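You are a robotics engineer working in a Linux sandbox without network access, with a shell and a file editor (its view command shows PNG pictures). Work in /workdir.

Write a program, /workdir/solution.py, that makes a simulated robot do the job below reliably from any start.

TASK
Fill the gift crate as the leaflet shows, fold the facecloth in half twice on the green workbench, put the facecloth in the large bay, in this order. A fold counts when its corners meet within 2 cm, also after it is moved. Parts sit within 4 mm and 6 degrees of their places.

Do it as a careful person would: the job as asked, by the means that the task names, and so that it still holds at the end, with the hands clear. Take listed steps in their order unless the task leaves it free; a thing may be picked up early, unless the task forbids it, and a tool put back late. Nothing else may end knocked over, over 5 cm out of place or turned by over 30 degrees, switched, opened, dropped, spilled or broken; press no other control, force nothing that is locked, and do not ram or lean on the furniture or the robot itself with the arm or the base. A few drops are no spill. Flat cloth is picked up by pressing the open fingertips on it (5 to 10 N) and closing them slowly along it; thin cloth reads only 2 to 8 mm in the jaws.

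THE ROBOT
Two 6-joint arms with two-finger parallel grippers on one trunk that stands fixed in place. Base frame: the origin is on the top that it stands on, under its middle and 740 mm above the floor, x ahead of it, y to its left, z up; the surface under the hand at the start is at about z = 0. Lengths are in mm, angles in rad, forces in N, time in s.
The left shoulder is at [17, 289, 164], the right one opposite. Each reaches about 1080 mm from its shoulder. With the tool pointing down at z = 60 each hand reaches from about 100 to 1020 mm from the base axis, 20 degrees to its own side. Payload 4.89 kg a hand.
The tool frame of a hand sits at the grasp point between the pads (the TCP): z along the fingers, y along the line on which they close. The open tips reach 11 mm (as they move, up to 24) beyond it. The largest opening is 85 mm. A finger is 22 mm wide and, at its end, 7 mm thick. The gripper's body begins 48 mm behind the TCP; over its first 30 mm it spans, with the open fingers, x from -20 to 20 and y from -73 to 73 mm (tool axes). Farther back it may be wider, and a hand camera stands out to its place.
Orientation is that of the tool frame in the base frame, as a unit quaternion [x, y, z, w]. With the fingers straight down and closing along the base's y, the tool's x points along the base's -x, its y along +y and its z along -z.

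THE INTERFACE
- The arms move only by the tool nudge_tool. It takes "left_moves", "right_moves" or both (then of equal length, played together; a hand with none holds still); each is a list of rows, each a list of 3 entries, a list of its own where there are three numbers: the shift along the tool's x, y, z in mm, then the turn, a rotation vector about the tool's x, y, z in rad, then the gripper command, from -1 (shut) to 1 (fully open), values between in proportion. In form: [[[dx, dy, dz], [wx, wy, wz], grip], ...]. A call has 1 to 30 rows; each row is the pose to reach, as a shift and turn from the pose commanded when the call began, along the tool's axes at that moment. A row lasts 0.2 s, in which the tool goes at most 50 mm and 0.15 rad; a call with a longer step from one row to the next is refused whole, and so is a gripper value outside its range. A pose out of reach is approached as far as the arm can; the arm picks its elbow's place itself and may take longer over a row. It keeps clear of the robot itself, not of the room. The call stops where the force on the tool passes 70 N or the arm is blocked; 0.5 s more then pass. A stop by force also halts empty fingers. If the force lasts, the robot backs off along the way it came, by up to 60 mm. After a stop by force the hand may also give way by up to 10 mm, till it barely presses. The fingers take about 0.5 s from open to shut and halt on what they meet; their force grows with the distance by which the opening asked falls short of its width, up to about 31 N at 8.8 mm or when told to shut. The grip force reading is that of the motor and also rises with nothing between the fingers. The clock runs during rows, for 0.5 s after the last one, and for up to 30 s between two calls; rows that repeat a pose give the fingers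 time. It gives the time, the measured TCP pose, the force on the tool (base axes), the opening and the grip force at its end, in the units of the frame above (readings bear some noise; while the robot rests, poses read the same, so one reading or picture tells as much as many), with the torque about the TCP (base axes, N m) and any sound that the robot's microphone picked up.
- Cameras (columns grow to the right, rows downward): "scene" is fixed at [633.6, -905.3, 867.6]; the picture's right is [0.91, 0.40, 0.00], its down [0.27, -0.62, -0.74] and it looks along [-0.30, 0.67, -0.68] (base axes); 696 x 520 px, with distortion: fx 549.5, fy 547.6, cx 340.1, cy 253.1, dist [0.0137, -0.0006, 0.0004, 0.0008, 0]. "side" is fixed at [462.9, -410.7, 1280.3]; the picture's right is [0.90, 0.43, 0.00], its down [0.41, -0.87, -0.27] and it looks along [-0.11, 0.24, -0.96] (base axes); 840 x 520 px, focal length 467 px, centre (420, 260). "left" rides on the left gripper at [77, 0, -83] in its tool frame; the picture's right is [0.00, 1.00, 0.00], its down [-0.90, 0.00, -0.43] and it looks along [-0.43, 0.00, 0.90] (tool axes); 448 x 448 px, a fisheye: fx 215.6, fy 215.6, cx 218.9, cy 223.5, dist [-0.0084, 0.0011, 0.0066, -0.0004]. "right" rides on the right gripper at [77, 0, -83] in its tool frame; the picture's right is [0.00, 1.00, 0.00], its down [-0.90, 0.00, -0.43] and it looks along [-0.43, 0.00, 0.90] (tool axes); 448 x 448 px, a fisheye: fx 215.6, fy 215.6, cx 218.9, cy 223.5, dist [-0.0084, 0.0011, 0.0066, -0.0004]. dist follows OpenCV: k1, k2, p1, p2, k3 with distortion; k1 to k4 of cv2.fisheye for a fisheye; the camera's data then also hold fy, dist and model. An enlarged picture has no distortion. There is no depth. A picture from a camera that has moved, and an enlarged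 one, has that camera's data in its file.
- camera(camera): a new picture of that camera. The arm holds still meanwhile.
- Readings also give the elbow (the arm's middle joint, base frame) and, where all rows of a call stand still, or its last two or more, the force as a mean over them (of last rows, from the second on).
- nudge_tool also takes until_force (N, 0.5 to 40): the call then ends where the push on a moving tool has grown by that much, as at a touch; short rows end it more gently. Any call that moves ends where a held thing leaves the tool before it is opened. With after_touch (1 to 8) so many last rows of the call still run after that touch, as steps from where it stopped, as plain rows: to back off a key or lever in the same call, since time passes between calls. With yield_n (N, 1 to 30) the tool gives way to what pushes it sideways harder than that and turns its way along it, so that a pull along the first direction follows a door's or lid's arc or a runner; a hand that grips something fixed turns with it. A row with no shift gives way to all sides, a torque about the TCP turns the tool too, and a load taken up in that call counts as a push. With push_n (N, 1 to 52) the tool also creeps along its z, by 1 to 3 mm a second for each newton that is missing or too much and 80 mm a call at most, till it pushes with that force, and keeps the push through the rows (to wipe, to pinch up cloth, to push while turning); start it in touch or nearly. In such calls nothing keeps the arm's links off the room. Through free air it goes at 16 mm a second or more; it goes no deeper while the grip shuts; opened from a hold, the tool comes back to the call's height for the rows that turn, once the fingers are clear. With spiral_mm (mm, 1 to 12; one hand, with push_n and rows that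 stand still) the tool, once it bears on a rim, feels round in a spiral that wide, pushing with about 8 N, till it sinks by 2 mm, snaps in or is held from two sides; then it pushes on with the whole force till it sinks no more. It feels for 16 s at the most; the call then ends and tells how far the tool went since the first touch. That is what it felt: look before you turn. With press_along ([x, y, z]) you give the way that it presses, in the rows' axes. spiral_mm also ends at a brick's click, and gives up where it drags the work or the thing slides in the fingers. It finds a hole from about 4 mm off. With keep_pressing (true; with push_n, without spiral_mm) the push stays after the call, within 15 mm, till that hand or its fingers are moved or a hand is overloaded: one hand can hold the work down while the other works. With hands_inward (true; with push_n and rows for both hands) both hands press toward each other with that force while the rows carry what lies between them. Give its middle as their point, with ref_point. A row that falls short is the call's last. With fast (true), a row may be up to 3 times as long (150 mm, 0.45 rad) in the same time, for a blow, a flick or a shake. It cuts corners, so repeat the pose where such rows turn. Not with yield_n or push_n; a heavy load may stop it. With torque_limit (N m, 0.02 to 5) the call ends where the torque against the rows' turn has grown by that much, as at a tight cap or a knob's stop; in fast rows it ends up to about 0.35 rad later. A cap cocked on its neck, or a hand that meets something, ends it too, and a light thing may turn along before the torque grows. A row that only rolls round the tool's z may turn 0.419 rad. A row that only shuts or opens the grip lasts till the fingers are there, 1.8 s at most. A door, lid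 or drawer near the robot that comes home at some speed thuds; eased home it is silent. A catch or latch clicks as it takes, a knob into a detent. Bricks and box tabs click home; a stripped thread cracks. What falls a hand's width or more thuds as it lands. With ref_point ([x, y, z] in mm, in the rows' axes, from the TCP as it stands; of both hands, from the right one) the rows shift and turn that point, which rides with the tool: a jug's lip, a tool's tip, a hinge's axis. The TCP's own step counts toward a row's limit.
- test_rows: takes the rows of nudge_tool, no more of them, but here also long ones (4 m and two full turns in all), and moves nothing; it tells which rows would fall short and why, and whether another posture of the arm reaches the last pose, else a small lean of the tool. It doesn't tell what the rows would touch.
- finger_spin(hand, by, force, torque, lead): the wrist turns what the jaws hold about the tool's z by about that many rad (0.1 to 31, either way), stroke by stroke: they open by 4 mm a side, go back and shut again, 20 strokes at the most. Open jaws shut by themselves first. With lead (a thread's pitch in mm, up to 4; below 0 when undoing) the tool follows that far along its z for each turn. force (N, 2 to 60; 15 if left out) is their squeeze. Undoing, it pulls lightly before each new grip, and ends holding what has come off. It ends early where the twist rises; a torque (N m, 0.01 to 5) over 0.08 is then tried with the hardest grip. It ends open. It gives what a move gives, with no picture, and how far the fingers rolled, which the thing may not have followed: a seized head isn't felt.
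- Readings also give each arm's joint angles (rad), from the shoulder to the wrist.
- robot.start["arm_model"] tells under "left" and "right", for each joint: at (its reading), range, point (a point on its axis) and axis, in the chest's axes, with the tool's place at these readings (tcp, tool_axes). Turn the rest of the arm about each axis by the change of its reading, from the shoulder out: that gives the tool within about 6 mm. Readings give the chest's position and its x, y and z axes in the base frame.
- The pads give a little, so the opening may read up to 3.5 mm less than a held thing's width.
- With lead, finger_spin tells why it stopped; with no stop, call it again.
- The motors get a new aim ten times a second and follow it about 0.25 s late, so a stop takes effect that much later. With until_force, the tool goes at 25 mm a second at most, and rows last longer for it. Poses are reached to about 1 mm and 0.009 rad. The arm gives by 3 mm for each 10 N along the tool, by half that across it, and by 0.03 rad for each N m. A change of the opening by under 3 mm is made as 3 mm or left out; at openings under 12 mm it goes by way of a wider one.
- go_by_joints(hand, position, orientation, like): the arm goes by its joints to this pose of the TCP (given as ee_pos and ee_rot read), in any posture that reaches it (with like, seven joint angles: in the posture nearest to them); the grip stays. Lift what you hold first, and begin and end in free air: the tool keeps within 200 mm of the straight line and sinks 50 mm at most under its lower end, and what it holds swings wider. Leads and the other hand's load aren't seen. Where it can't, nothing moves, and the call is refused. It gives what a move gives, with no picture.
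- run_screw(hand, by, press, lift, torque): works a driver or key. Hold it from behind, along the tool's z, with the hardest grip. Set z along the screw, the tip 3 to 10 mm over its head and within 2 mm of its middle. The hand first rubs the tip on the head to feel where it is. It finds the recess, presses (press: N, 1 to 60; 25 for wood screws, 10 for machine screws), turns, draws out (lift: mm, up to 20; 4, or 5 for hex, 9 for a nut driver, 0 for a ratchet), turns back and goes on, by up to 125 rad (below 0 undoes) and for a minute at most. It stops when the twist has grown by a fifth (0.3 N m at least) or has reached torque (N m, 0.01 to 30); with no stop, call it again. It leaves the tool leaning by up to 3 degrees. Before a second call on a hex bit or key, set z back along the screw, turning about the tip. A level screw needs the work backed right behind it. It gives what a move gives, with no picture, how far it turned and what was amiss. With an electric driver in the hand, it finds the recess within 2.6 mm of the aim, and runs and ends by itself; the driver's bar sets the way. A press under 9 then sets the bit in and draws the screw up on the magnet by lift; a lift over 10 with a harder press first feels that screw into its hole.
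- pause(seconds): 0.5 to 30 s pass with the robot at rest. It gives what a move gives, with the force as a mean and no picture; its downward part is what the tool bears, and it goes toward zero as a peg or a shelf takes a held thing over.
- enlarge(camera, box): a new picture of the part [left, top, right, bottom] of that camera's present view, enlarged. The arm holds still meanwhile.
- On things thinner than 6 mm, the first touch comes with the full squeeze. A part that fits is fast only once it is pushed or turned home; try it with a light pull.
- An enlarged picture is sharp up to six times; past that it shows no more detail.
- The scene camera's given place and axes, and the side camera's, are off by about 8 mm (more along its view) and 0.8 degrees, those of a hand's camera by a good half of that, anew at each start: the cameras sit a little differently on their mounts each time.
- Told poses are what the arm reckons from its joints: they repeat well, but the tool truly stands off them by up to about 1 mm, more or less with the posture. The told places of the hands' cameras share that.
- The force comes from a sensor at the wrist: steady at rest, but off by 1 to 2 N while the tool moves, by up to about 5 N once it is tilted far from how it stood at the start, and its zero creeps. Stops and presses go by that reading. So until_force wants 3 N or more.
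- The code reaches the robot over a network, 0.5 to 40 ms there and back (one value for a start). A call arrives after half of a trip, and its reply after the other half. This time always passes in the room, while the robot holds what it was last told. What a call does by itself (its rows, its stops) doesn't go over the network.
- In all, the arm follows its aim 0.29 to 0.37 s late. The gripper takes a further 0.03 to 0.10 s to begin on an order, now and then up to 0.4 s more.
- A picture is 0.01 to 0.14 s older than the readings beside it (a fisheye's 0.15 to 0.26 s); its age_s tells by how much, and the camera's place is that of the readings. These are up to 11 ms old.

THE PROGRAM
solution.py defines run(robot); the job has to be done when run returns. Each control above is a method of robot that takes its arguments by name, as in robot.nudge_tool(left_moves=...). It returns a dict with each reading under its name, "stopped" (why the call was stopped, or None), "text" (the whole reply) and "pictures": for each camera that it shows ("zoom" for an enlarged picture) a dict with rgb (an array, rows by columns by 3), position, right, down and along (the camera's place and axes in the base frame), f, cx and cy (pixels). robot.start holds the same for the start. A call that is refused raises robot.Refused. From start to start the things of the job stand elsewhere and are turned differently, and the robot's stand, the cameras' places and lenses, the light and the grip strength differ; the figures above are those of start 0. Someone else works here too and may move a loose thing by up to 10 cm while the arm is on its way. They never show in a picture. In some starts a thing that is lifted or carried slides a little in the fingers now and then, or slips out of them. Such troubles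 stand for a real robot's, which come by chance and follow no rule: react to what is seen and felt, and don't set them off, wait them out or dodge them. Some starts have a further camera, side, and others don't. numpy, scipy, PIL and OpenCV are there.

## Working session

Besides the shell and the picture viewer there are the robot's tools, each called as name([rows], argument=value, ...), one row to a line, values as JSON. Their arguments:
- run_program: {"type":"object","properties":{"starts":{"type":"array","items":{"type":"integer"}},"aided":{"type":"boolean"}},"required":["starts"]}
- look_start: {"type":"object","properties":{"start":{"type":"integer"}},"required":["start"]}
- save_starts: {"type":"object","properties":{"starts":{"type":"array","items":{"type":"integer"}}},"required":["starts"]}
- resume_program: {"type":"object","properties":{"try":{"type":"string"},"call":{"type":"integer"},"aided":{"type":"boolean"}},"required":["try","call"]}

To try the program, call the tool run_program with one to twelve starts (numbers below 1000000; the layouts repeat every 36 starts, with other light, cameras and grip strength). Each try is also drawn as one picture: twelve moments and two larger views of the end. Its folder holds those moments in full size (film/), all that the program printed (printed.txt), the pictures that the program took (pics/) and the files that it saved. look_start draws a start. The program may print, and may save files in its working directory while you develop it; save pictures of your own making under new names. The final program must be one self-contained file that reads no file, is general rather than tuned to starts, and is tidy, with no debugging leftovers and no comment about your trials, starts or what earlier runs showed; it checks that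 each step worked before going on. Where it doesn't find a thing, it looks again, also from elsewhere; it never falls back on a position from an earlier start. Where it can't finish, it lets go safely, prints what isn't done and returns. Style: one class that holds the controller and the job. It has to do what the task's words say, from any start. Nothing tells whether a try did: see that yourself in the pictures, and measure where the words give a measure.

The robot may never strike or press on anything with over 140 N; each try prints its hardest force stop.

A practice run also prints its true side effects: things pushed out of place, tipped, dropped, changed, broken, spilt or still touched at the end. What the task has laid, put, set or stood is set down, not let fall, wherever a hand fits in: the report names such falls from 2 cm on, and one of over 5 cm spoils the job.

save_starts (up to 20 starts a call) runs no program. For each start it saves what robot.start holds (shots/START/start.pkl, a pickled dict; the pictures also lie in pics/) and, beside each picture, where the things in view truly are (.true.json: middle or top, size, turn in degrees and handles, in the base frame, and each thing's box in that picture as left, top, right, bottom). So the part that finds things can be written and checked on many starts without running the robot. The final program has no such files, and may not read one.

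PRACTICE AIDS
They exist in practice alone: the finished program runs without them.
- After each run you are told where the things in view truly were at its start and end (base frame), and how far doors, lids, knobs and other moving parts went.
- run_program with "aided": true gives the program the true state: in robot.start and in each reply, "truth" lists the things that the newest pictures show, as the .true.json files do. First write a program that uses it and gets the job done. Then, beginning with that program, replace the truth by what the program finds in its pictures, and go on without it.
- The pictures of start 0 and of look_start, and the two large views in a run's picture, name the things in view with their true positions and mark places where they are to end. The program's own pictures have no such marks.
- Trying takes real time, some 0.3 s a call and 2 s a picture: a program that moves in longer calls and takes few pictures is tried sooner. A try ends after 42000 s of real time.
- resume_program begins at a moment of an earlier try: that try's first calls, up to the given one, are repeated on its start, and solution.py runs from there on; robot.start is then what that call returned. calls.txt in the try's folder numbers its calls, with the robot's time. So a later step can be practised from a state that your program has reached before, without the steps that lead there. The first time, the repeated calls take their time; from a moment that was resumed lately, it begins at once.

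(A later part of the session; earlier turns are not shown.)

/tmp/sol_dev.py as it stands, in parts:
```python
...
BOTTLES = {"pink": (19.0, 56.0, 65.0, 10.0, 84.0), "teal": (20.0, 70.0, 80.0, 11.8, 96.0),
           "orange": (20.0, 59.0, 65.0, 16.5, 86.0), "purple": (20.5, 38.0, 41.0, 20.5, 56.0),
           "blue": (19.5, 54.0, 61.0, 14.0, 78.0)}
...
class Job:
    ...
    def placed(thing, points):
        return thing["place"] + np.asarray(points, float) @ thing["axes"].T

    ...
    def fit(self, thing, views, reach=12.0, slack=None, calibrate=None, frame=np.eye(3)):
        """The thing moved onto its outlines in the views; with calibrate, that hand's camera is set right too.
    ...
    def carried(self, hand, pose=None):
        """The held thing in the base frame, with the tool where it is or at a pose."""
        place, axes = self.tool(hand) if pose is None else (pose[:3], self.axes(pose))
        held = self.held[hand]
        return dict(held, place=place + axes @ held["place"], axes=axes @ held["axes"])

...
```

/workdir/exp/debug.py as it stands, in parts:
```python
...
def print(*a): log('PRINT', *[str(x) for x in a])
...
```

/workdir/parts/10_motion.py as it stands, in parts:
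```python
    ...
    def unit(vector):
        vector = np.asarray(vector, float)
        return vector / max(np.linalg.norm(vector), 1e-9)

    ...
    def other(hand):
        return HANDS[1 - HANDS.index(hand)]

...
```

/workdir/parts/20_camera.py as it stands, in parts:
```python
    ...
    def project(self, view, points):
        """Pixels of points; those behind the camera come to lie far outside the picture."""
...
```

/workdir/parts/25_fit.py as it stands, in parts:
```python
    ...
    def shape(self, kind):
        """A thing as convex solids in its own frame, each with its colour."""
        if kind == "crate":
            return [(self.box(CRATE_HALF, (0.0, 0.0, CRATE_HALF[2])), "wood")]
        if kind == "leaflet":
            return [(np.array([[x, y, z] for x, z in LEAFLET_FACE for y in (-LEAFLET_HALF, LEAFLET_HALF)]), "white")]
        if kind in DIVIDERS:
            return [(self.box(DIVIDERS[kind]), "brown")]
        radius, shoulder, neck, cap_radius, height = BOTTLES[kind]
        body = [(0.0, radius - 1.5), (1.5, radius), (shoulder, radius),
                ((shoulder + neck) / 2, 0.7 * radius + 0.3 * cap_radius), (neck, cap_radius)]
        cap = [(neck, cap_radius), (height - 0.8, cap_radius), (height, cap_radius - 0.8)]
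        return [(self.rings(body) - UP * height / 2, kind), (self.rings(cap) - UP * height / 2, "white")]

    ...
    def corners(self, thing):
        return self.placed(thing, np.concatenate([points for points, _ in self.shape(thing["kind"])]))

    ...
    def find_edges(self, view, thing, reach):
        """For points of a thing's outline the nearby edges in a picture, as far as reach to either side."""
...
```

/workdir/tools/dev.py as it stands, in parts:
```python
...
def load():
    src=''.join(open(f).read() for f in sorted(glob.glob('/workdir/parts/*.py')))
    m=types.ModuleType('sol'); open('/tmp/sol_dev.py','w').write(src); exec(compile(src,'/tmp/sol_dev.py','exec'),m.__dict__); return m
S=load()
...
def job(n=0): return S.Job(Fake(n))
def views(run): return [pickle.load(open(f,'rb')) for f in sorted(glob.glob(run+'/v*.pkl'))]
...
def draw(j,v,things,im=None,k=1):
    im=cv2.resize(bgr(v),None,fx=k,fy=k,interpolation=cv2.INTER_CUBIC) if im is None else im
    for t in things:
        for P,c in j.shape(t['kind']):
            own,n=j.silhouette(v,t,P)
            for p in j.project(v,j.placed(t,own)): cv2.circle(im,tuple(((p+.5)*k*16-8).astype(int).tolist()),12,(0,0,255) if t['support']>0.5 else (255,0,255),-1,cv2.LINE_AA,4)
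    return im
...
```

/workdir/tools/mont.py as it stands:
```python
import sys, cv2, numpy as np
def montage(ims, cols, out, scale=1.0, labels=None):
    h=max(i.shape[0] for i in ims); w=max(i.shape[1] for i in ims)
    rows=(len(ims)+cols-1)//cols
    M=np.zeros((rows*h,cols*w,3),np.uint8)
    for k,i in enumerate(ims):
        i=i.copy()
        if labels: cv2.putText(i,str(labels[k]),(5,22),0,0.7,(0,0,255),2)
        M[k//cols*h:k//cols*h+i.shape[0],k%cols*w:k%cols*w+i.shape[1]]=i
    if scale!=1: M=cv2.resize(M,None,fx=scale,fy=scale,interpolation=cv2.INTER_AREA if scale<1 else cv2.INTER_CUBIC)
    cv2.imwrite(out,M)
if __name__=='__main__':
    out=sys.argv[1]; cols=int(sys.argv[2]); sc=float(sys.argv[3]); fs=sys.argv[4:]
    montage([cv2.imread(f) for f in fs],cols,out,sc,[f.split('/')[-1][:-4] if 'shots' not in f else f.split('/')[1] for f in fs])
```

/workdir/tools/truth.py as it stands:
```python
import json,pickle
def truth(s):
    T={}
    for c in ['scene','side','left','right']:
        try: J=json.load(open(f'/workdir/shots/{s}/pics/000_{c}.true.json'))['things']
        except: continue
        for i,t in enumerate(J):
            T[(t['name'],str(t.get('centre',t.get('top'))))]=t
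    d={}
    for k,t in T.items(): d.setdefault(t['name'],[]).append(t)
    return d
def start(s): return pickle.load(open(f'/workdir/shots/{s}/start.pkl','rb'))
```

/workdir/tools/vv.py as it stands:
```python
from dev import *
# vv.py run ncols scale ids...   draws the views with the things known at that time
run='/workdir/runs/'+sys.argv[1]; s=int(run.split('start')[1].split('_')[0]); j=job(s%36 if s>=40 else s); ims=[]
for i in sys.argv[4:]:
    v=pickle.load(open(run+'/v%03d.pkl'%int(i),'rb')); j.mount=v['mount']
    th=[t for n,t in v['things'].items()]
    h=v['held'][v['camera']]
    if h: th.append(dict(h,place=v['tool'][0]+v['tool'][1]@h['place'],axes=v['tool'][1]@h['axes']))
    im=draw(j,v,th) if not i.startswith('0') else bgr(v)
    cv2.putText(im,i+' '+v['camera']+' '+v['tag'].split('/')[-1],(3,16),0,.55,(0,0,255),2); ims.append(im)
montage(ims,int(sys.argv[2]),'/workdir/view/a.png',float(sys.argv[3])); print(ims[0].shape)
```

run_program(starts=[0,9,11,12,29,32], aided=true)

```text
start 0: the program ran to its end; ended at 572 s after 550 calls; force stops 0; side effects: gift long is still touched; picture: runs/013_start0/film.png
truly, at the start (base frame, mm): pine gift crate middle [515.0, -50.0, 20.0], turned 90.0 degrees; long divider middle [558.0, -242.0, 26.0], turned -179.0 degrees; short divider middle [599.0, -290.0, 26.0], turned 90.0 degrees; short divider middle [533.0, -290.0, 26.0], turned 90.0 degrees; short divider middle [467.0, -290.0, 26.0], turned 90.0 degrees; short divider middle [401.0, -290.0, 26.0], turned 90.0 degrees; pink serum bottle middle [607.0, -397.0, 50.0], turned -24.0 degrees; teal toner flask middle [308.0, -471.0, 48.0], turned 42.0 degrees; orange sun lotion bottle middle [299.0, -379.0, 43.0], turned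 -149.0 degrees; purple night cream jar middle [397.0, -500.0, 21.0], turned -3.0 degrees; blue cleanser bottle middle [550.0, -360.0, 47.0], turned 180.0 degrees; facecloth middle [432.0, 234.0, 25.0], its own corners [[378.0, 186.0, 3.0], [482.0, 209.0, 3.0], [506.0, 363.0, 3.0], [335.0, 197.0, 4.0]], 29% lying open; green workbench top [300.0, 30.0, 0.0], turned 90.0 degrees; large bay top [542.0, -50.0, 5.0], turned 90.0 degrees; board of gift parts middle [500.0, -330.0, 8.0], turned 90.0 degrees; gift set leaflet middle [212.0, -105.0, 133.0], turned 80.0 degrees
truly, at the end (base frame, mm): pine gift crate middle [515.0, -57.0, 20.0], turned 90.0 degrees; long divider middle [443.0, -61.0, 206.0], turned -90.0 degrees; short divider middle [599.0, -289.0, 26.0], turned 90.0 degrees; short divider middle [533.0, -289.0, 26.0], turned 90.0 degrees; short divider middle [467.0, -289.0, 26.0], turned 90.0 degrees; short divider middle [401.0, -289.0, 26.0], turned 90.0 degrees; pink serum bottle middle [607.0, -396.0, 50.0], turned -24.0 degrees; teal toner flask middle [308.0, -471.0, 48.0], turned 42.0 degrees; orange sun lotion bottle middle [299.0, -379.0, 43.0], turned -149.0 degrees; purple night cream jar middle [397.0, -500.0, 21.0], turned -3.0 degrees; blue cleanser bottle middle [550.0, -359.0, 47.0], turned 180.0 degrees; facecloth middle [432.0, 234.0, 25.0], its own corners [[378.0, 186.0, 3.0], [482.0, 209.0, 3.0], [506.0, 363.0, 3.0], [335.0, 197.0, 4.0]], 29% lying open; green workbench top [300.0, 30.0, 0.0], turned 90.0 degrees; large bay top [542.0, -57.0, 5.0], turned 90.0 degrees; gift set leaflet middle [238.0, -16.0, 133.0], turned 80.0 degrees; board of gift parts middle [500.0, -328.0, 8.0], turned 90.0 degrees

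start 9: the program ran to its end; ended at 497 s after 387 calls; force stops 0; side effects: none; picture: runs/013_start9/film.png
truly, at the start (base frame, mm): pine gift crate middle [501.0, 2.0, 20.0], turned 93.0 degrees; long divider middle [485.0, -146.0, 13.0], turned 3.0 degrees; short divider middle [601.0, -235.0, 26.0], turned 91.0 degrees; short divider middle [535.0, -235.0, 26.0], turned 91.0 degrees; short divider middle [469.0, -236.0, 26.0], turned 91.0 degrees; short divider middle [403.0, -236.0, 26.0], turned 91.0 degrees; pink serum bottle middle [399.0, -454.0, 42.0], turned -111.0 degrees; teal toner flask middle [269.0, -316.0, 48.0], turned -173.0 degrees; orange sun lotion bottle middle [520.0, -465.0, 43.0], turned 135.0 degrees; purple night cream jar middle [630.0, -435.0, 28.0], turned 115.0 degrees; blue cleanser bottle middle [553.0, -305.0, 47.0], turned -179.0 degrees; facecloth middle [430.0, 373.0, 23.0], its own corners [[376.0, 327.0, 3.0], [478.0, 349.0, 3.0], [503.0, 503.0, 3.0], [316.0, 351.0, 3.0]], 32% lying open; green workbench top [300.0, 80.0, 0.0], turned 90.0 degrees; large bay top [528.0, 4.0, 5.0], turned 93.0 degrees; board of gift parts middle [502.0, -275.0, 8.0], turned 91.0 degrees; gift set leaflet middle [198.0, -50.0, 133.0], turned 93.0 degrees
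truly, at the end (base frame, mm): pine gift crate middle [502.0, 3.0, 20.0], turned 93.0 degrees; long divider middle [430.0, -1.0, 23.0], turned -87.0 degrees; short divider middle [402.0, 73.0, 23.0], turned 2.0 degrees; short divider middle [403.0, 24.0, 23.0], turned 2.0 degrees; short divider middle [406.0, -27.0, 23.0], turned 3.0 degrees; short divider middle [409.0, -77.0, 23.0], turned 2.0 degrees; pink serum bottle middle [411.0, -100.0, 47.0], turned -4.0 degrees; teal toner flask middle [409.0, -49.0, 53.0], turned -79.0 degrees; orange sun lotion bottle middle [405.0, -2.0, 48.0], turned -110.0 degrees; purple night cream jar middle [403.0, 47.0, 33.0], turned -129.0 degrees; blue cleanser bottle middle [401.0, 98.0, 44.0], turned -74.0 degrees; facecloth middle [430.0, 373.0, 23.0], its own corners [[376.0, 327.0, 3.0], [478.0, 349.0, 3.0], [503.0, 503.0, 3.0], [316.0, 351.0, 3.0]], 32% lying open; green workbench top [300.0, 80.0, 0.0], turned 90.0 degrees; large bay top [529.0, 5.0, 5.0], turned 93.0 degrees

start 11: the program ran to its end; ended at 675 s after 437 calls; force stops 0; side effects: none; picture: runs/013_start11/film.png
truly, at the start (base frame, mm): pine gift crate middle [510.0, -93.0, 20.0], turned 95.0 degrees; long divider middle [500.0, -283.0, 26.0], turned 180.0 degrees; short divider middle [599.0, -340.0, 26.0], turned 90.0 degrees; short divider middle [533.0, -340.0, 26.0], turned 90.0 degrees; short divider middle [467.0, -340.0, 26.0], turned 90.0 degrees; short divider middle [401.0, -340.0, 26.0], turned 90.0 degrees; pink serum bottle middle [658.0, -358.0, 42.0], turned -135.0 degrees; teal toner flask middle [465.0, -574.0, 20.0], turned 0.0 degrees; orange sun lotion bottle middle [287.0, -401.0, 20.0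], turned -86.0 degrees; purple night cream jar middle [374.0, -485.0, 36.0], turned 116.0 degrees; blue cleanser bottle middle [550.0, -410.0, 47.0], turned -180.0 degrees; facecloth middle [451.0, 310.0, 26.0], its own corners [[427.0, 243.0, 3.0], [502.0, 316.0, 3.0], [451.0, 466.0, 3.0], [414.0, 241.0, 3.0]], 28% lying open; green workbench top [300.0, -20.0, 0.0], turned 90.0 degrees; large bay top [537.0, -91.0, 5.0], turned 95.0 degrees; board of gift parts middle [500.0, -380.0, 8.0], turned 90.0 degrees; gift set leaflet middle [188.0, -118.0, 133.0], turned 96.0 degrees
truly, at the end (base frame, mm): pine gift crate middle [510.0, -94.0, 20.0], turned 95.0 degrees; long divider middle [439.0, -100.0, 23.0], turned -85.0 degrees; short divider middle [411.0, -78.0, 23.0], turned -176.0 degrees; short divider middle [416.0, -127.0, 23.0], turned -175.0 degrees; short divider middle [407.0, -28.0, 23.0], turned -175.0 degrees; short divider middle [420.0, -177.0, 23.0], turned -175.0 degrees; pink serum bottle middle [423.0, -201.0, 47.0], turned -37.0 degrees; teal toner flask middle [419.0, -151.0, 53.0], turned 85.0 degrees; orange sun lotion bottle middle [414.0, -100.0, 48.0], turned -163.0 degrees; purple night cream jar middle [410.0, -54.0, 33.0], turned -110.0 degrees; blue cleanser bottle middle [402.0, -4.0, 44.0], turned -60.0 degrees; facecloth middle [451.0, 310.0, 26.0], its own corners [[427.0, 243.0, 3.0], [502.0, 316.0, 3.0], [451.0, 466.0, 3.0], [414.0, 241.0, 3.0]], 28% lying open; green workbench top [300.0, -20.0, 0.0], turned 90.0 degrees; large bay top [537.0, -91.0, 5.0], turned 95.0 degrees

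start 12: the program ran to its end; ended at 500 s after 370 calls; force stops 0; side effects: none; picture: runs/013_start12/film.png
truly, at the start (base frame, mm): pine gift crate middle [494.0, -37.0, 20.0], turned 90.0 degrees; long divider middle [666.0, -150.0, 18.0], turned 87.0 degrees; short divider middle [599.0, -290.0, 26.0], turned 90.0 degrees; short divider middle [533.0, -290.0, 26.0], turned 90.0 degrees; short divider middle [467.0, -290.0, 26.0], turned 90.0 degrees; short divider middle [401.0, -290.0, 26.0], turned 90.0 degrees; pink serum bottle middle [271.0, -334.0, 42.0], turned -158.0 degrees; teal toner flask middle [483.0, -362.0, 56.0], turned -149.0 degrees; orange sun lotion bottle middle [497.0, -503.0, 43.0], turned 52.0 degrees; purple night cream jar middle [222.0, -421.0, 28.0], turned -55.0 degrees; blue cleanser bottle middle [550.0, -360.0, 47.0], turned -180.0 degrees; facecloth middle [453.0, 342.0, 25.0], its own corners [[407.0, 288.0, 3.0], [499.0, 324.0, 3.0], [508.0, 479.0, 3.0], [377.0, 290.0, 3.0]], 28% lying open; green workbench top [300.0, 30.0, 0.0], turned 90.0 degrees; large bay top [521.0, -37.0, 5.0], turned 90.0 degrees; board of gift parts middle [500.0, -330.0, 8.0], turned 90.0 degrees; gift set leaflet middle [197.0, -71.0, 133.0], turned 88.0 degrees
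truly, at the end (base frame, mm): pine gift crate middle [495.0, -37.0, 20.0], turned 90.0 degrees; long divider middle [423.0, -38.0, 23.0], turned 90.0 degrees; short divider middle [398.0, 37.0, 23.0], turned 0.0 degrees; short divider middle [399.0, -13.0, 23.0], turned -180.0 degrees; short divider middle [398.0, -112.0, 23.0], turned 180.0 degrees; short divider middle [398.0, -63.0, 23.0], turned 180.0 degrees; pink serum bottle middle [398.0, -137.0, 47.0], turned -37.0 degrees; teal toner flask middle [399.0, -87.0, 53.0], turned -50.0 degrees; orange sun lotion bottle middle [398.0, -37.0, 48.0], turned 172.0 degrees; purple night cream jar middle [398.0, 12.0, 33.0], turned 16.0 degrees; blue cleanser bottle middle [398.0, 62.0, 44.0], turned -91.0 degrees; facecloth middle [453.0, 342.0, 25.0], its own corners [[407.0, 288.0, 3.0], [499.0, 324.0, 3.0], [508.0, 479.0, 3.0], [377.0, 290.0, 3.0]], 28% lying open; green workbench top [300.0, 30.0, 0.0], turned 90.0 degrees; large bay top [522.0, -37.0, 5.0], turned 90.0 degrees

start 29: the program ran to its end; ended at 586 s after 391 calls; force stops 0; side effects: none; picture: runs/013_start29/film.png
truly, at the start (base frame, mm): pine gift crate middle [556.0, -88.0, 20.0], turned 84.0 degrees; long divider middle [550.0, -283.0, 26.0], turned 180.0 degrees; short divider middle [649.0, -340.0, 26.0], turned 90.0 degrees; short divider middle [583.0, -340.0, 26.0], turned 90.0 degrees; short divider middle [517.0, -340.0, 26.0], turned 90.0 degrees; short divider middle [451.0, -340.0, 26.0], turned 90.0 degrees; pink serum bottle middle [374.0, -519.0, 42.0], turned -11.0 degrees; teal toner flask middle [589.0, -569.0, 20.0], turned 4.0 degrees; orange sun lotion bottle middle [653.0,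 -568.0, 43.0], turned 71.0 degrees; purple night cream jar middle [395.0, -373.0, 32.0], turned 30.0 degrees; blue cleanser bottle middle [600.0, -410.0, 47.0], turned -180.0 degrees; facecloth middle [565.0, 250.0, 25.0], its own corners [[554.0, 180.0, 3.0], [614.0, 262.0, 3.0], [563.0, 403.0, 3.0], [536.0, 177.0, 3.0]], 29% lying open; green workbench top [350.0, -20.0, 0.0], turned 90.0 degrees; large bay top [583.0, -91.0, 5.0], turned 84.0 degrees; board of gift parts middle [550.0, -380.0, 8.0], turned 90.0 degrees; gift set leaflet middle [221.0, -127.0, 133.0], turned 96.0 degrees
truly, at the end (base frame, mm): pine gift crate middle [557.0, -89.0, 20.0], turned 85.0 degrees; long divider middle [486.0, -83.0, 23.0], turned -95.0 degrees; short divider middle [463.0, -57.0, 23.0], turned 175.0 degrees; short divider middle [459.0, -106.0, 23.0], turned 175.0 degrees; short divider middle [455.0, -156.0, 23.0], turned 175.0 degrees; short divider middle [468.0, -6.0, 23.0], turned 175.0 degrees; pink serum bottle middle [454.0, -181.0, 47.0], turned 101.0 degrees; teal toner flask middle [457.0, -132.0, 53.0], turned -20.0 degrees; orange sun lotion bottle middle [461.0, -82.0, 48.0], turned -176.0 degrees; purple night cream jar middle [465.0, -31.0, 33.0], turned 137.0 degrees; blue cleanser bottle middle [469.0, 18.0, 44.0], turned -77.0 degrees; facecloth middle [565.0, 250.0, 25.0], its own corners [[554.0, 180.0, 3.0], [614.0, 262.0, 3.0], [563.0, 403.0, 3.0], [536.0, 177.0, 3.0]], 29% lying open; green workbench top [350.0, -20.0, 0.0], turned 90.0 degrees; large bay top [584.0, -91.0, 5.0], turned 85.0 degrees

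start 32: the program ran to its end; ended at 759 s after 488 calls; force stops 0; side effects: none; picture: runs/013_start32/film.png
truly, at the start (base frame, mm): pine gift crate middle [565.0, 8.0, 20.0], turned 95.0 degrees; long divider middle [550.0, -183.0, 26.0], turned 180.0 degrees; short divider middle [649.0, -240.0, 26.0], turned 90.0 degrees; short divider middle [583.0, -240.0, 26.0], turned 90.0 degrees; short divider middle [517.0, -240.0, 26.0], turned 90.0 degrees; short divider middle [451.0, -240.0, 26.0], turned 90.0 degrees; pink serum bottle middle [499.0, -464.0, 19.0], turned 179.0 degrees; teal toner flask middle [676.0, -434.0, 48.0], turned -166.0 degrees; orange sun lotion bottle middle [340.0, -335.0, 43.0], turned 168.0 degrees; purple night cream jar middle [739.0, -304.0, 20.0], turned 93.0 degrees; blue cleanser bottle middle [600.0, -310.0, 47.0], turned 180.0 degrees; facecloth middle [448.0, 390.0, 24.0], its own corners [[407.0, 331.0, 4.0], [502.0, 377.0, 3.0], [505.0, 529.0, 3.0], [351.0, 337.0, 4.0]], 31% lying open; green workbench top [350.0, 80.0, 0.0], turned 90.0 degrees; large bay top [592.0, 10.0, 5.0], turned 95.0 degrees; board of gift parts middle [550.0, -280.0, 8.0], turned 90.0 degrees
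truly, at the end (base frame, mm): pine gift crate middle [571.0, 27.0, 20.0], turned 64.0 degrees; long divider middle [506.0, 58.0, 23.0], turned -116.0 degrees; short divider middle [517.0, 136.0, 23.0], turned -27.0 degrees; short divider middle [495.0, 92.0, 23.0], turned 154.0 degrees; short divider middle [451.0, 2.0, 23.0], turned -26.0 degrees; short divider middle [473.0, 47.0, 23.0], turned -26.0 degrees; pink serum bottle middle [440.0, -20.0, 47.0], turned -140.0 degrees; teal toner flask middle [463.0, 25.0, 53.0], turned -93.0 degrees; orange sun lotion bottle middle [484.0, 70.0, 48.0], turned -125.0 degrees; purple night cream jar middle [506.0, 114.0, 33.0], turned 144.0 degrees; blue cleanser bottle middle [527.0, 160.0, 44.0], turned -112.0 degrees; facecloth middle [448.0, 390.0, 24.0], its own corners [[407.0, 331.0, 4.0], [502.0, 377.0, 3.0], [505.0, 529.0, 3.0], [351.0, 337.0, 4.0]], 31% lying open; green workbench top [350.0, 80.0, 0.0], turned 90.0 degrees; large bay top [595.0, 16.0, 5.0], turned 64.0 degrees; green pocket stamp middle [472.0, 332.0, -183.0], turned 92.0 degrees
truly, parts that move: red order box left front ear turns from 90 (shut) to 0 (open) degrees: -0 at the start, -0 to -0 on the way, -0 at the end; red order box inner wall turns from 90 (shut) to 0 (open) degrees: -0 at the start, -0 to -0 on the way, -0 at the end; red order box right front ear turns from 90 (shut) to 0 (open) degrees: -0 at the start, -0 to -0 on the way, -0 at the end; red order box wall top turns from 90 (shut) to 0 (open) degrees: -0 at the start, -0 to -0 on the way, -0 at the end
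```

```bash
cd /workdir; for s in 0 9 11 12 29 32; do echo "=== $s"; grep -E "PRINT|Error|SOUND|END|STOP.*(limit|block|left the)|> slide_leaf" runs/013_start$s/log.txt | cut -c1-160 | uniq | head -12; done; grep "note.*crate" runs/013_start32/log.txt | awk '{print $2,$(NF-6),$(NF-5),$(NF-2)}' | uniq -f1 | tr '\n' ';'; echo; sed -n '/> seat/,$p' runs/013_start0/log.txt | head -32 | sed -E 's/ +/ /g' | cut -c1-190
```

```text
=== 0
  > slide_leaflet call 32 t 59.7 [25.0, 90.0, 0.0]
PRINT Trying again: the long divider is not seen in its place
PRINT Trying again: the long divider does not go into its place
    raise RuntimeError(f"the {NAMES[step[0]]} is not in its place")
RuntimeError: the long divider is not in its place
END 550 572.0
=== 9
  > slide_leaflet call 35 t 54.4 [0.0, 30.0, 0.0]
> slide_leaflet call 379 t 480.4 [-5.06, -28.4, 0.0]
END 387 496.9
=== 11
  > slide_leaflet call 34 t 57.5 [25.0, 90.0, 0.0]
     STOP 122  the held thing left the tool; the commanded pose  [467.8, -341.4, 139.7, 0.01, -0.01, -1.57] [-0.3, 0.0, -0.8]
PRINT Trying again: the right arm was stopped: stopped in row 4 (right hand): the held thing left the tool; the commanded pose is now the measured one
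     STOP 396  the held thing left the tool; the commanded pose  [488.1, -239.7, 232.3, -0.01, -0.0, 0.54] [0.1, -0.2, -0.2]
SOUND 396 heard: thud
PRINT Trying again: the right arm was stopped: stopped in row 8 (right hand): the held thing left the tool; the commanded pose is now the measured one
> slide_leaflet call 429 t 657.0 [-27.71, -88.92, 0.0]
END 437 675.1
=== 12
  > slide_leaflet call 42 t 81.2 [0.0, 70.0, 0.0]
     STOP 308  the arm was blocked (arm near the robot's body);  [232.8, -291.0, 199.0, 0.01, -0.01, 1.82] [0.2, -0.6, -0.9]
> slide_leaflet call 362 t 483.8 [-3.54, -68.98, 0.0]
END 370 499.8
=== 29
  > slide_leaflet call 36 t 58.3 [25.0, 70.0, 0.0]
PRINT Trying again: the pink bottle is no longer where it was seen
> slide_leaflet call 383 t 568.9 [-27.98, -68.33, 0.0]
END 391 586.2
=== 32
  > slide_leaflet call 47 t 76.8 [0.0, 50.0, 0.0]
SOUND 109 heard: thud
PRINT Trying again: the crate is no longer where it was seen
PRINT Trying again: the pink bottle is no longer where it was seen
PRINT Trying again: the purple jar is no longer where it was seen
> slide_leaflet call 480 t 741.4 [0.04, -49.46, 0.0]
END 488 758.5
v1 [565.0, 8.0, 95.0;v34 [564.0, 7.0, 95.0;v43 [573.0, 31.0, 64.0;v57 [573.0, 30.0, 64.0;v71 [572.0, 29.0, 64.0;v85 [571.0, 29.0, 64.0;v113 [571.0, 27.0, 64.0;
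 > seat call 50 t 100.3 right ['long', -72.0, 0.0, 1.57] 0
 note v19 crate crate@[515.8, -49.3, 0.3] z[-0.001, -0.001, 1.0] yaw-0.7 sup0.92 TRUE [515.0, -50.0, 20.0] yaw 90.0 tilt 0
 carried v21 long@[441.3, -46.6, 91.2] z[0.002, 0.025, 1.0] yaw89.1 sup0.46 moved [-1.7, 1.25, 6.29] gap 4.1 TRUE [444.0, -25.0, 94.0] yaw -91.0 tilt 0
 note v23 crate crate@[514.9, -49.2, 0.9] z[-0.001, -0.0, 1.0] yaw-0.6 sup0.94 TRUE [515.0, -50.0, 20.0] yaw 90.0 tilt 0
 carried v25 long@[443.1, -47.4, 63.3] z[-0.001, -0.007, 1.0] yaw89.4 sup0.50 moved [-0.66, 0.48, 1.05] gap 4.1 TRUE [446.0, -26.0, 65.0] yaw -91.0 tilt 1
 > lower call 67 t 114.8 right ['long', -72.0, 0.0, 1.57] 0 [443.0, -150.7, 76.0, 0.03, -0.0, 1.55]
 STOP 69 the force on the tool changed by as much as was a [443.8, -150.2, 36.3, 0.03, -0.0, 1.55] [0.1, -0.1, 0.4]
 = True
 > in_place call 71 t 124.0 right ['long', -72.0, 0.0, 1.57]
 note v27 crate crate@[515.1, -49.5, 1.3] z[-0.001, 0.001, 1.0] yaw-0.7 sup0.96 TRUE [515.0, -50.0, 20.0] yaw 90.0 tilt 0
 = False
PRINT Trying again: the long divider is not seen in its place
 > pick call 76 t 125.8 long
 > survey call 76 t 125.8
 note v32 pink 0 pink@[606.3, -398.7, 50.0] z[-0.0, 0.0, 1.0] yaw1.3 sup0.74 TRUE [607.0, -396.0, 50.0] yaw -24.0 tilt 0
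 note v32 teal 1 teal@[307.8, -468.7, 48.0] z[0.0, 0.0, 1.0] yaw5.2 sup0.68 TRUE [308.0, -471.0, 48.0] yaw 42.0 tilt 0
 note v32 orange 2 orange@[299.1, -376.1, 43.0] z[-0.0, 0.0, 1.0] yaw-2.0 sup0.63 TRUE [299.0, -379.0, 43.0] yaw -149.0 tilt 0
 note v32 purple 3 purple@[396.3, -497.9, 20.5] z[-0.062, -0.998, -0.0] yaw-3.5 sup0.71 TRUE [397.0, -500.0, 21.0] yaw -3.0 tilt 90
 note v32 blue 4 blue@[550.1, -357.7, 43.0] z[0.0, 0.0, 1.0] yaw-8.5 sup0.73 TRUE [550.0, -359.0, 47.0] yaw 180.0 tilt 0
 note v32 short 5 short@[402.3, -286.7, 26.0] z[0.0, -0.0, 1.0] yaw90.0 sup0.71 TRUE [401.0, -289.0, 26.0] yaw 90.0 tilt 0
 note v32 long 6 long@[447.3, -26.5, 32.2] z[0.051, -0.117, 0.992] yaw89.1 sup0.59 TRUE [446.0, -30.0, 42.0] yaw -91.0 tilt 9
 note v32 short 7 short@[468.4, -287.5, 18.0] z[0.0, 0.0, 1.0] yaw89.0 sup0.63 TRUE [467.0, -289.0, 26.0] yaw 90.0 tilt 0
 note v32 short 8 short@[531.9, -287.9, 22.0] z[-0.0, -0.0, 1.0] yaw87.0 sup0.53 TRUE [533.0, -289.0, 26.0] yaw 90.0 tilt 0
 note v32 short 9 short@[600.0, -290.5, 18.0] z[0.0, 0.0, 1.0] yaw89.7 sup0.54 TRUE [599.0, -289.0, 26.0] yaw 90.0 tilt 0
 > make_room call 82 t 133.4 ['long 6']
 note v33 long 6 long@[444.4, -24.9, 18.0] z[0.0, -0.0, 1.0] yaw89.0 sup0.83 TRUE [446.0, -30.0, 42.0] yaw -91.0 tilt 9
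 note v34 long 6 long@[444.7, -29.0, 22.0] z[0.0, -0.0, 1.0] yaw88.9 sup0.73 TRUE [446.0, -30.0, 42.0] yaw -91.0 tilt 9
 > take call 86 t 155.2 right long@[444.7, -29.0, 22.0] z[0.0, -0.0, 1.0] yaw88.9 sup0.73 .. [444.7, -29.0, 42.0, 0.0, 0.0, 1.55]
 shut [445.2, -29.3, 41.9, -0.0, 0.0, 1.55] 4.1 [-0.2, -0.1, 0.1]
 shut [445.2, -29.3, 41.9, -0.0, 0.0, 1.55] 4.1 [-0.3, 0.1, -0.2]
 = right
 > seat call 92 t 163.8 right ['long', -72.0, 0.0, 1.57] 0
```

```bash
cd /workdir && grep -B8 -A6 "SOUND 109" runs/013_start32/log.txt | sed -E 's/ +/ /g' | cut -c1-170; grep -B3 "no longer" runs/013_start32/log.txt | grep -v note | head; grep -E "note.* (pink|purple) " runs/013_start32/log.txt runs/013_start29/log.txt| sed -E 's/ +/ /g; s/runs.013_//; s/.log.txt//' | grep -E "start32|pink" | cut -c1-170; grep "note.*long" runs/013_start0/log.txt | head -3 | cut -c1-170; cd tools; python3 vv.py 013_start0 4 0.75 12 13 16 17 20 21 24 25
```

```text
 note v34 crate crate@[561.5, 6.7, 0.3] z[-0.009, -0.002, 1.0] yaw4.6 sup0.94 TRUE [564.0, 7.0, 20.0] yaw 95.0 tilt 0
 carried v36 long@[488.1, 3.2, 69.7] z[0.012, -0.142, 0.99] yaw94.9 sup0.80 moved [0.17, -0.1, 1.7] gap 4.0 TRUE [492.0, 3.0, 70.0] yaw -85.0 tilt 8
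 note v38 crate crate@[561.4, 6.7, 0.1] z[-0.01, -0.002, 1.0] yaw4.7 sup0.93 TRUE [564.0, 7.0, 20.0] yaw 95.0 tilt 0
 carried v40 long@[489.2, 1.0, 62.1] z[-0.008, -0.001, 1.0] yaw94.6 sup0.71 moved [0.14, 0.13, -0.21] gap 4.0 TRUE [493.0, 1.0, 63.0] yaw -85.0 tilt 1
 > lower call 101 t 159.8 right ['long', -72.0, 0.0, 1.57] 0 [493.6, 1.7, 80.0, -0.13, -0.02, 1.67]
 STOP 102 the force on the tool changed by as much as was a [493.4, 1.9, 72.2, -0.14, -0.02, 1.67] [0.0, 0.3, -1.0]
 STOP 104 the force on the tool changed by as much as was a [493.5, 2.4, 57.1, -0.13, -0.02, 1.63] [0.2, 0.9, -0.2]
 = False
SOUND 109 heard: thud
 > find_crate_again call 109 t 190.6 left
 note v43 crate crate@[569.9, 27.8, 1.1] z[-0.0, -0.0, 1.0] yaw-25.6 sup0.98 TRUE [573.0, 31.0, 20.0] yaw 64.0 tilt 0
PRINT Trying again: the crate is no longer where it was seen
 > seat call 111 t 196.2 right ['long', -72.0, 0.0, 1.57] 0
 note v45 crate crate@[570.7, 30.5, -0.1] z[-0.003, 0.003, 1.0] yaw-26.6 sup0.85 TRUE [573.0, 31.0, 20.0] yaw 64.0 tilt 0
 carried v47 long@[502.6, 57.2, 90.6] z[0.039, 0.087, 0.995] yaw64.5 sup0.72 moved [-0.2, -0.17, 7.0] gap 4.0 TRUE [506.0, 56.0, 90.0] yaw -115.0 tilt 5
SOUND 109 heard: thud
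    > find_crate_again call 109 t 190.6 left
PRINT Trying again: the crate is no longer where it was seen
--
PRINT Trying again: the pink bottle is no longer where it was seen
--
    > survey call 396 t 600.7
PRINT Trying again: the purple jar is no longer where it was seen
--
    > survey call 406 t 620.1
start32: note v21 pink 0 pink@[498.0, -463.6, 27.0] z[0.007, -1.0, -0.0] yaw0.5 sup0.56 TRUE [499.0, -464.0, 19.0] yaw 179.0 tilt 90
start32: note v21 purple 3 purple@[737.1, -304.8, 20.5] z[0.999, 0.052, -0.0] yaw-87.2 sup0.57 TRUE [739.0, -304.0, 20.0] yaw 93.0 tilt 91
start32: note v116 pink 0 pink@[497.1, -461.7, 19.0] z[0.002, -1.0, -0.0] yaw0.3 sup0.76 TRUE [499.0, -464.0, 19.0] yaw 179.0 tilt 90
start32: note v120 pink 0 pink@[494.4, -463.5, 27.0] z[-0.005, -1.0, -0.0] yaw-0.3 sup0.77 TRUE [499.0, -464.0, 19.0] yaw 179.0 tilt 90
start32: note v120 purple 3 purple@[732.0, -306.2, 24.5] z[0.999, 0.055, -0.0] yaw93.4 sup0.89 TRUE [739.0, -304.0, 20.0] yaw 93.0 tilt 91
start32: note v121 pink 0 pink@[497.7, -461.5, 19.0] z[0.002, -1.0, -0.0] yaw0.3 sup0.77 TRUE [499.0, -464.0, 19.0] yaw 179.0 tilt 90
start32: note v122 pink 0 pink@[498.5, -461.8, 19.0] z[0.012, -1.0, 0.0] yaw0.4 sup0.50 TRUE [499.0, -464.0, 19.0] yaw 179.0 tilt 90
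start32: note v153 purple 3 purple@[737.5, -304.7, 20.5] z[0.999, 0.036, -0.0] yaw92.4 sup0.76 TRUE [739.0, -304.0, 20.0] yaw 93.0 tilt 91
start32: note v157 purple 0 purple@[734.0, -306.5, 20.5] z[0.995, 0.104, -0.0] yaw96.1 sup0.79 TRUE [739.0, -304.0, 20.0] yaw 93.0 tilt 91
start32: note v158 purple 0 purple@[738.6, -303.4, 20.5] z[1.0, 0.028, 0.0] yaw91.6 sup0.71 TRUE [739.0, -304.0, 20.0] yaw 93.0 tilt 91
start32: note v162 purple 0 purple@[734.0, -306.9, 20.5] z[0.993, 0.119, -0.0] yaw97.0 sup0.79 TRUE [739.0, -304.0, 20.0] yaw 93.0 tilt 91
start32: note v163 purple 0 purple@[738.9, -303.4, 20.5] z[0.999, 0.032, -0.0] yaw91.9 sup0.81 TRUE [739.0, -304.0, 20.0] yaw 93.0 tilt 91
start32: note v164 purple 0 purple@[738.9, -303.0, 20.4] z[1.0, 0.028, -0.0] yaw91.8 sup0.53 TRUE [739.0, -304.0, 20.0] yaw 93.0 tilt 91
start29: note v16 pink 0 pink@[373.6, -521.0, 42.0] z[-0.0, 0.0, 1.0] yaw3.6 sup0.87 TRUE [374.0, -519.0, 42.0] yaw -11.0 tilt 0
start29: note v88 pink 0 pink@[374.7, -520.6, 42.0] z[-0.0, 0.0, 1.0] yaw3.6 sup0.80 TRUE [374.0, -519.0, 42.0] yaw -11.0 tilt 0
start29: note v92 pink 0 pink@[374.1, -519.4, 42.0] z[0.0, -0.0, 1.0] yaw-9.1 sup0.68 TRUE [374.0, -519.0, 42.0] yaw -11.0 tilt 0
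start29: note v93 pink 0 pink@[375.1, -519.9, 42.0] z[0.0, -0.0, 1.0] yaw-9.1 sup0.68 TRUE [374.0, -519.0, 42.0] yaw -11.0 tilt 0
start29: note v94 pink 0 pink@[373.6, -520.2, 42.0] z[0.001, 0.0, 1.0] yaw-4.7 sup0.60 TRUE [374.0, -519.0, 42.0] yaw -11.0 tilt 0
   note v14 long 7 long@[533.1, -243.3, 22.0] z[0.0, -0.045, 0.999] yaw0.6 sup0.63 TRUE [558.0, -242.0, 26.0] yaw -179.0 tilt 0
     note v16 long 7 long@[535.8, -240.6, 18.0] z[-0.0, -0.0, 1.0] yaw0.0 sup0.64 TRUE [558.0, -242.0, 26.0] yaw -179.0 tilt 0
     note v17 long 7 long@[535.0, -239.9, 18.2] z[-0.011, -0.071, 0.997] yaw0.6 sup0.57 TRUE [558.0, -242.0, 26.0] yaw -179.0 tilt 0
(448, 448, 3)
```

View /workdir/view/a.png

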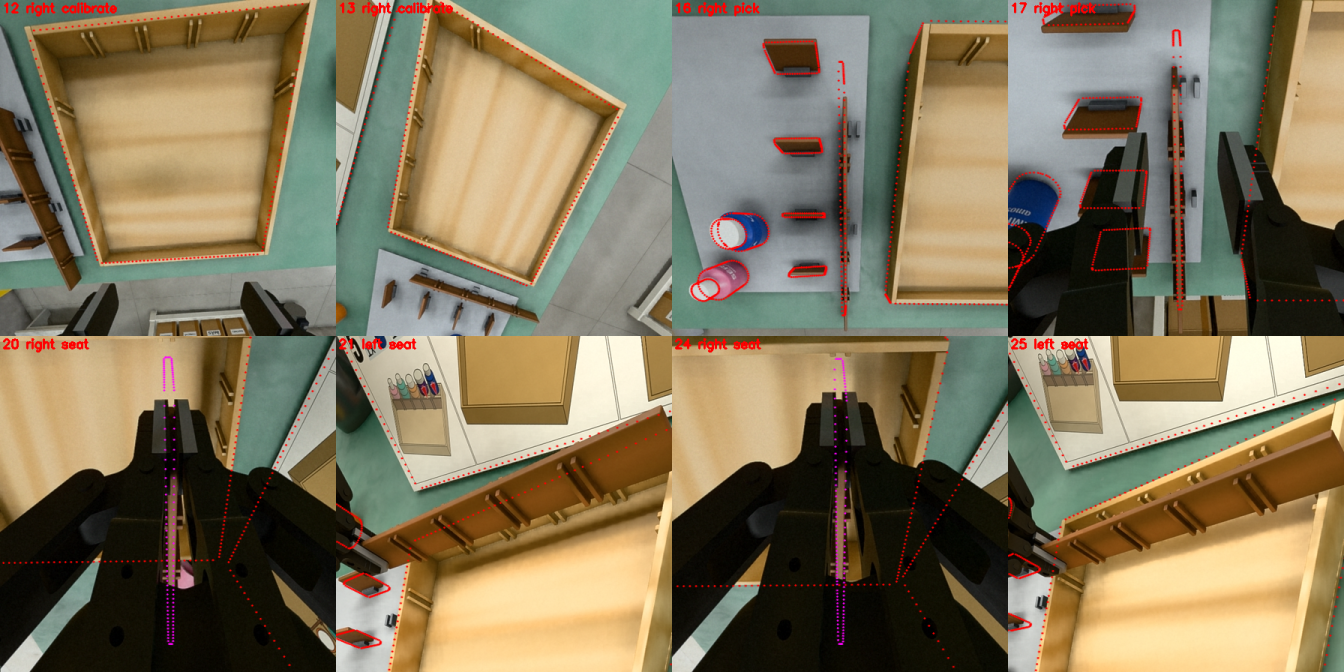

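```bash
cd /workdir/tools; cat > t_al.py <<'E'
from dev import *
# t_al.py run first_id : four views of one aligned measure
run='/workdir/runs/'+sys.argv[1]; j=job(0); ims=[]
for i0 in sys.argv[2:]:
    V=[pickle.load(open(run+'/v%03d.pkl'%(int(i0)+k),'rb')) for k in range(5)]; j.mount=V[0]['mount']; h=V[0]['camera']
    cr=[j.fit(V[0]['things']['crate'],[v],10,S.SLACK_COARSE) for v in V[:2]]
    held=V[4]['held'][h] or V[3]['held'][h]; t=dict(held,place=V[2]['tool'][0]+V[2]['tool'][1]@held['place'],axes=V[2]['tool'][1]@held['axes'])
    print(cr[0]['place'],cr[1]['place'],cr[0]['swell'],cr[1]['swell'],j.mount)
    for k in (0,1):
        v=V[2+k]; c=cr[k]; sw=c['axes']@cr[0]['axes'].T; tk=dict(t,place=c['place']+sw@(t['place']-cr[0]['place']),axes=sw@t['axes'],support=1)
        im=draw(j,v,[tk,c],k=1.5)
        pts=[[-72+a,s*b,z] for a in(-2.5,2.5) for s in(-1,1) for b in (120,123) for z in(36.5,)]+[[x,y+a,36.5] for x in (-120,-117) for y in(-75,-25,25,75) for a in(-2.5,2.5)]
        for p in j.project(v,j.placed(c,pts)): cv2.circle(im,tuple(((p+.5)*1.5*16-8).astype(int).tolist()),20,(255,0,0),-1,cv2.LINE_AA,4)
        ims.append(im)
montage(ims,2,'../view/a.png')
E
python3 t_al.py 013_start32 37; cd ..; for s in 9 11 12 29 32; do grep -E -A4 "> lower" runs/013_start$s/log.txt | grep -E "lower|STOP|= " | sed -E 's/ +/ /g; s/the force on the tool changed by as much as was a/touch/; s/it sank and bears again, or is held from two side/sank/; s/ right| call [0-9]+//g' | awk '/lower/{printf "\n"} {printf "%s", $0}' | grep -E "long|short" | python3 -c "
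import sys,re
print($s,end=': ')
for l in sys.stdin:
    P=[[float(x) for x in m.split(',')] for m in re.findall(r'\[(-?\d[^\]]*)\]',l)]; P=[p for p in P if len(p)==6]
    print(l.split(\"'\")[1][0],[round(P[0][2]-p[2],1) for p in P[1:]],l.split('=')[-1].strip()[0],end='; ')
print()"; done
```

```text
[561.43   6.66   0.07] [563.    7.8   1.2] -0.0003535482667995182 -0.08162139170804249 {'left': array([ 2.48, -0.73, -8.72,  0.  ,  0.01, -0.01]), 'right': array([ 3.32, -2.88, -0.85,  0.01, -0.02,  0.  ])}
9: l [39.5] T; s [2.9, 38.7, 38.7] T; s [37.1] T; s [37.9] T; s [38.7] T; 
11: l [5.2] T; s [37.6] T; s [38.3] T; s [6.3, 38.7] T; s [37.3] T; 
12: l [38.6] T; s [38.4] T; s [37.7] T; s [38.7] T; s [3.2, 38.6] T; 
29: l [7.4] T; s [4.3, 40.6] T; s [39.0] T; s [39.0] T; s [3.3, 38.9] T; 
32: l [6.2, 22.9, 22.9] F; l [7.8, 22.9] F; l [39.1] T; s [3.9] T; s [36.5] T; s [38.2] T; s [7.5] T; 
```

View /workdir/view/a.png

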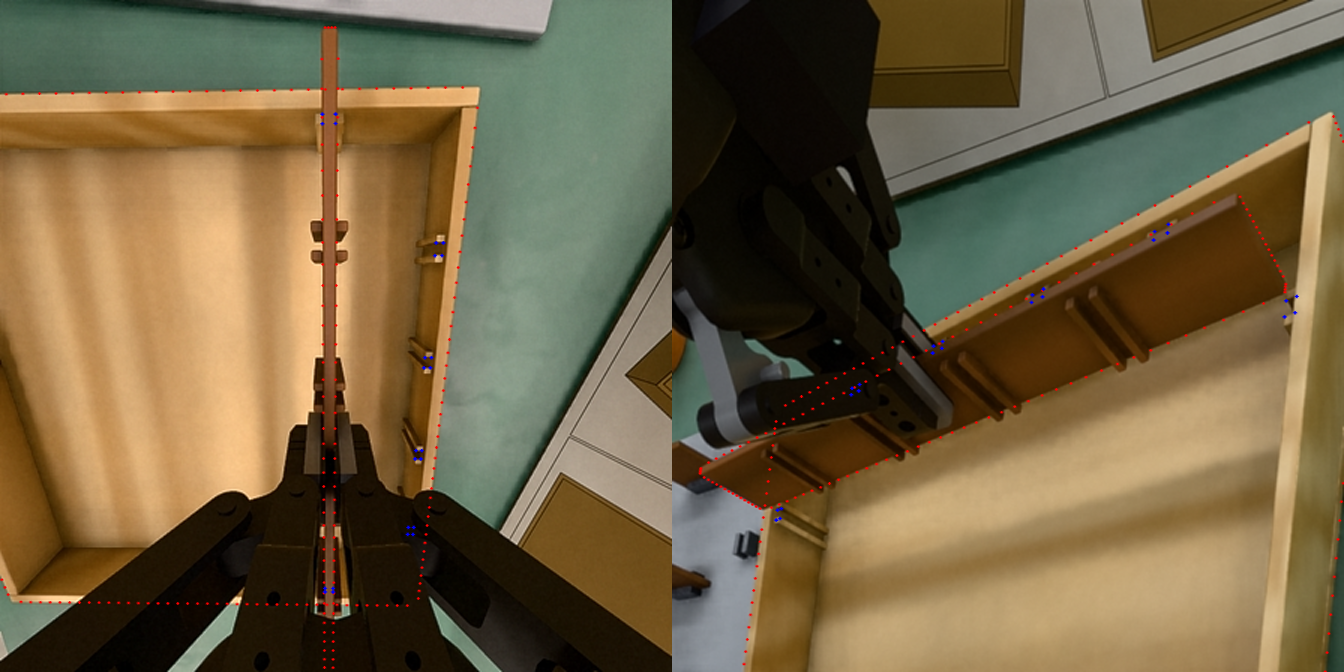

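```bash
cd /workdir/tools; python3 vv.py 013_start29 4 0.75 89 94 && cp ../view/a.png ../view/b.png; python3 vv.py 013_start32 4 0.75 117 154 159 164; python3 mont.py ../view/a.png 1 1 ../view/b.png ../view/a.png
```

```text
(448, 448, 3)
(448, 448, 3)
```

View /workdir/view/a.png

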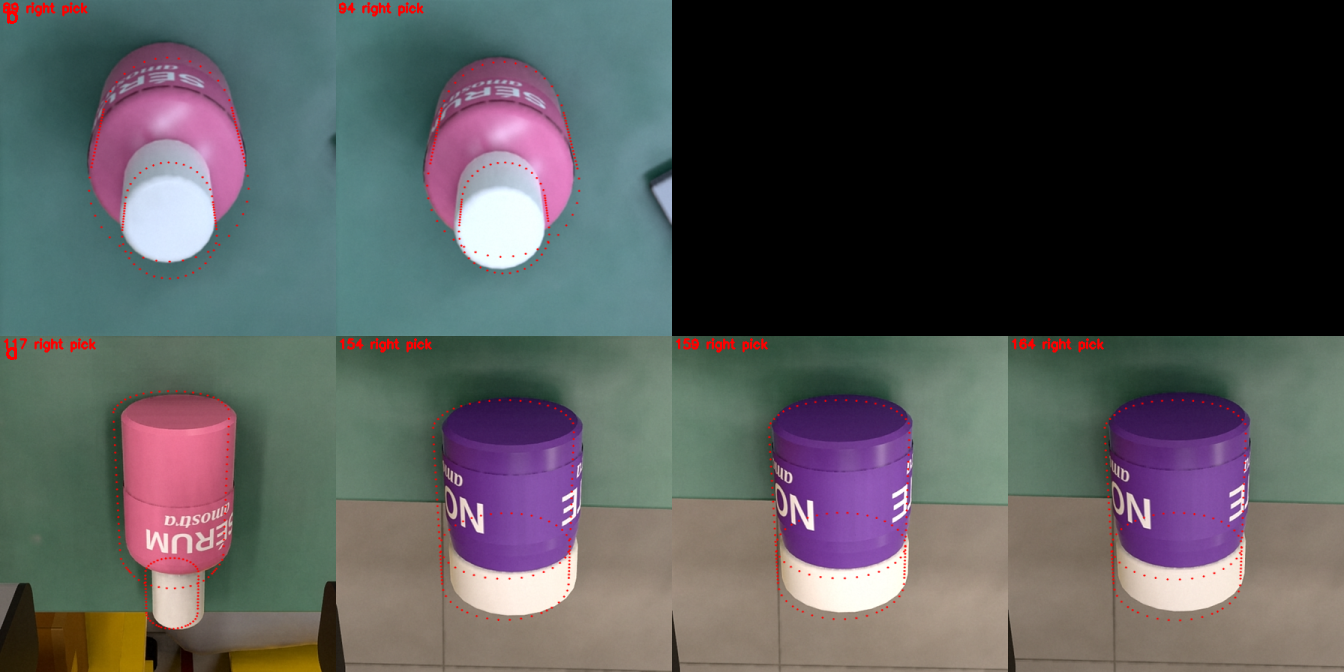

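```bash
cd /workdir && python3 - <<'E'
p='parts/25_fit.py'; s=open(p).read()
s=s.replace('''        radius, shoulder, neck, cap_radius, height = BOTTLES[kind]
        body = [(0.0, radius - 1.5), (1.5, radius), (shoulder, radius),
                ((shoulder + neck) / 2, 0.7 * radius + 0.3 * cap_radius), (neck, cap_radius)]
''','''        radius, shoulder, neck, cap_radius, height = BOTTLES[kind]
        neck_radius = min(cap_radius, radius - 4.0) - 1.0
        body = [(0.0, radius - 1.5), (1.5, radius), (shoulder, radius),
                ((shoulder + neck) / 2, 0.6 * radius + 0.4 * neck_radius), (neck, neck_radius)]
''')
open(p,'w').write(s)
E
cd tools; cat > t_prof.py <<'E'
from dev import *
j=job(0); kinds=sys.argv[1:]; inst={k:[] for k in kinds}
for run in sorted(glob.glob('../runs/01[13]_start*')):
    for v in views(run):
        tag=v['tag'].split('/')[-1]; j.mount=v['mount']; j.gain=v['gain']
        c=[t for t in v['things'].values() if t['kind'] in kinds and tag=='pick']
        o=j.other(v['camera']); h=v['held'][o]
        if tag=='seat' and h and h['kind'] in kinds:
            j.now.update(v['now']); j.held=v['held']; c=[j.carried(o)]
        for t in c:
            px=j.project(v,j.corners(t))
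            if np.ptp(px,axis=0).max()>170 and px.min()>0 and px.max()<447 and abs(j.unit(t['place']-v['place'])@t['axes'][:,2])<0.93:
                f=j.fit(t,[v],8,S.SLACK_NEAR)
                if f['support']>0.4: inst[t['kind']].append((v,f))
def score(k):
    r=[]
    for v,t in inst[k]:
        j.mount=v['mount']; f=j.fit(t,[v],3.0,S.SLACK_NEAR); e=j.find_edges(v,f,2.5); w=e['weights']>0.3
        r.append(np.mean(w*np.exp(-((e['shifts']+f.get('swell',0)*-1)*e['scale']/0.6)**2)))
    return np.mean(r)
for k in kinds:
    inst[k]=inst[k][:14]; P=list(S.BOTTLES[k]); best=score(k); print(k,len(inst[k]),P,round(best,3),flush=True)
    for step in (2,1,0.5):
        for i in (1,2,3,0):
            for sg in (-1,1):
                while True:
                    Q=list(P); Q[i]+=sg*step*(0.35 if i in(0,3) else 1); S.BOTTLES[k]=tuple(Q); sc=score(k)
                    if sc>best+0.002: best=sc; P=Q
                    else: break
    S.BOTTLES[k]=tuple(P); print('  ->',np.round(P,1),round(best,3),flush=True)
E
(python3 t_prof.py pink teal purple > /tmp/p1 &  python3 t_prof.py orange blue > /tmp/p2; wait); cat /tmp/p1 /tmp/p2
```

```text
pink 13 [19.0, 56.0, 65.0, 10.0, 84.0] 0.574
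  -> [19.5 52.  62.  10.2 84. ] 0.713
teal 12 [20.0, 70.0, 80.0, 11.8, 96.0] 0.565
  -> [20.  71.  79.  11.8 96. ] 0.601
purple 12 [20.5, 38.0, 41.0, 20.5, 56.0] 0.602
  -> [20.5 41.  41.5 20.2 56. ] 0.629
orange 10 [20.0, 59.0, 65.0, 16.5, 86.0] 0.567
  -> [19.6 59.5 67.5 16.8 86. ] 0.634
blue 7 [19.5, 54.0, 61.0, 14.0, 78.0] 0.501
  -> [19.5 52.  61.  14.  78. ] 0.517
```

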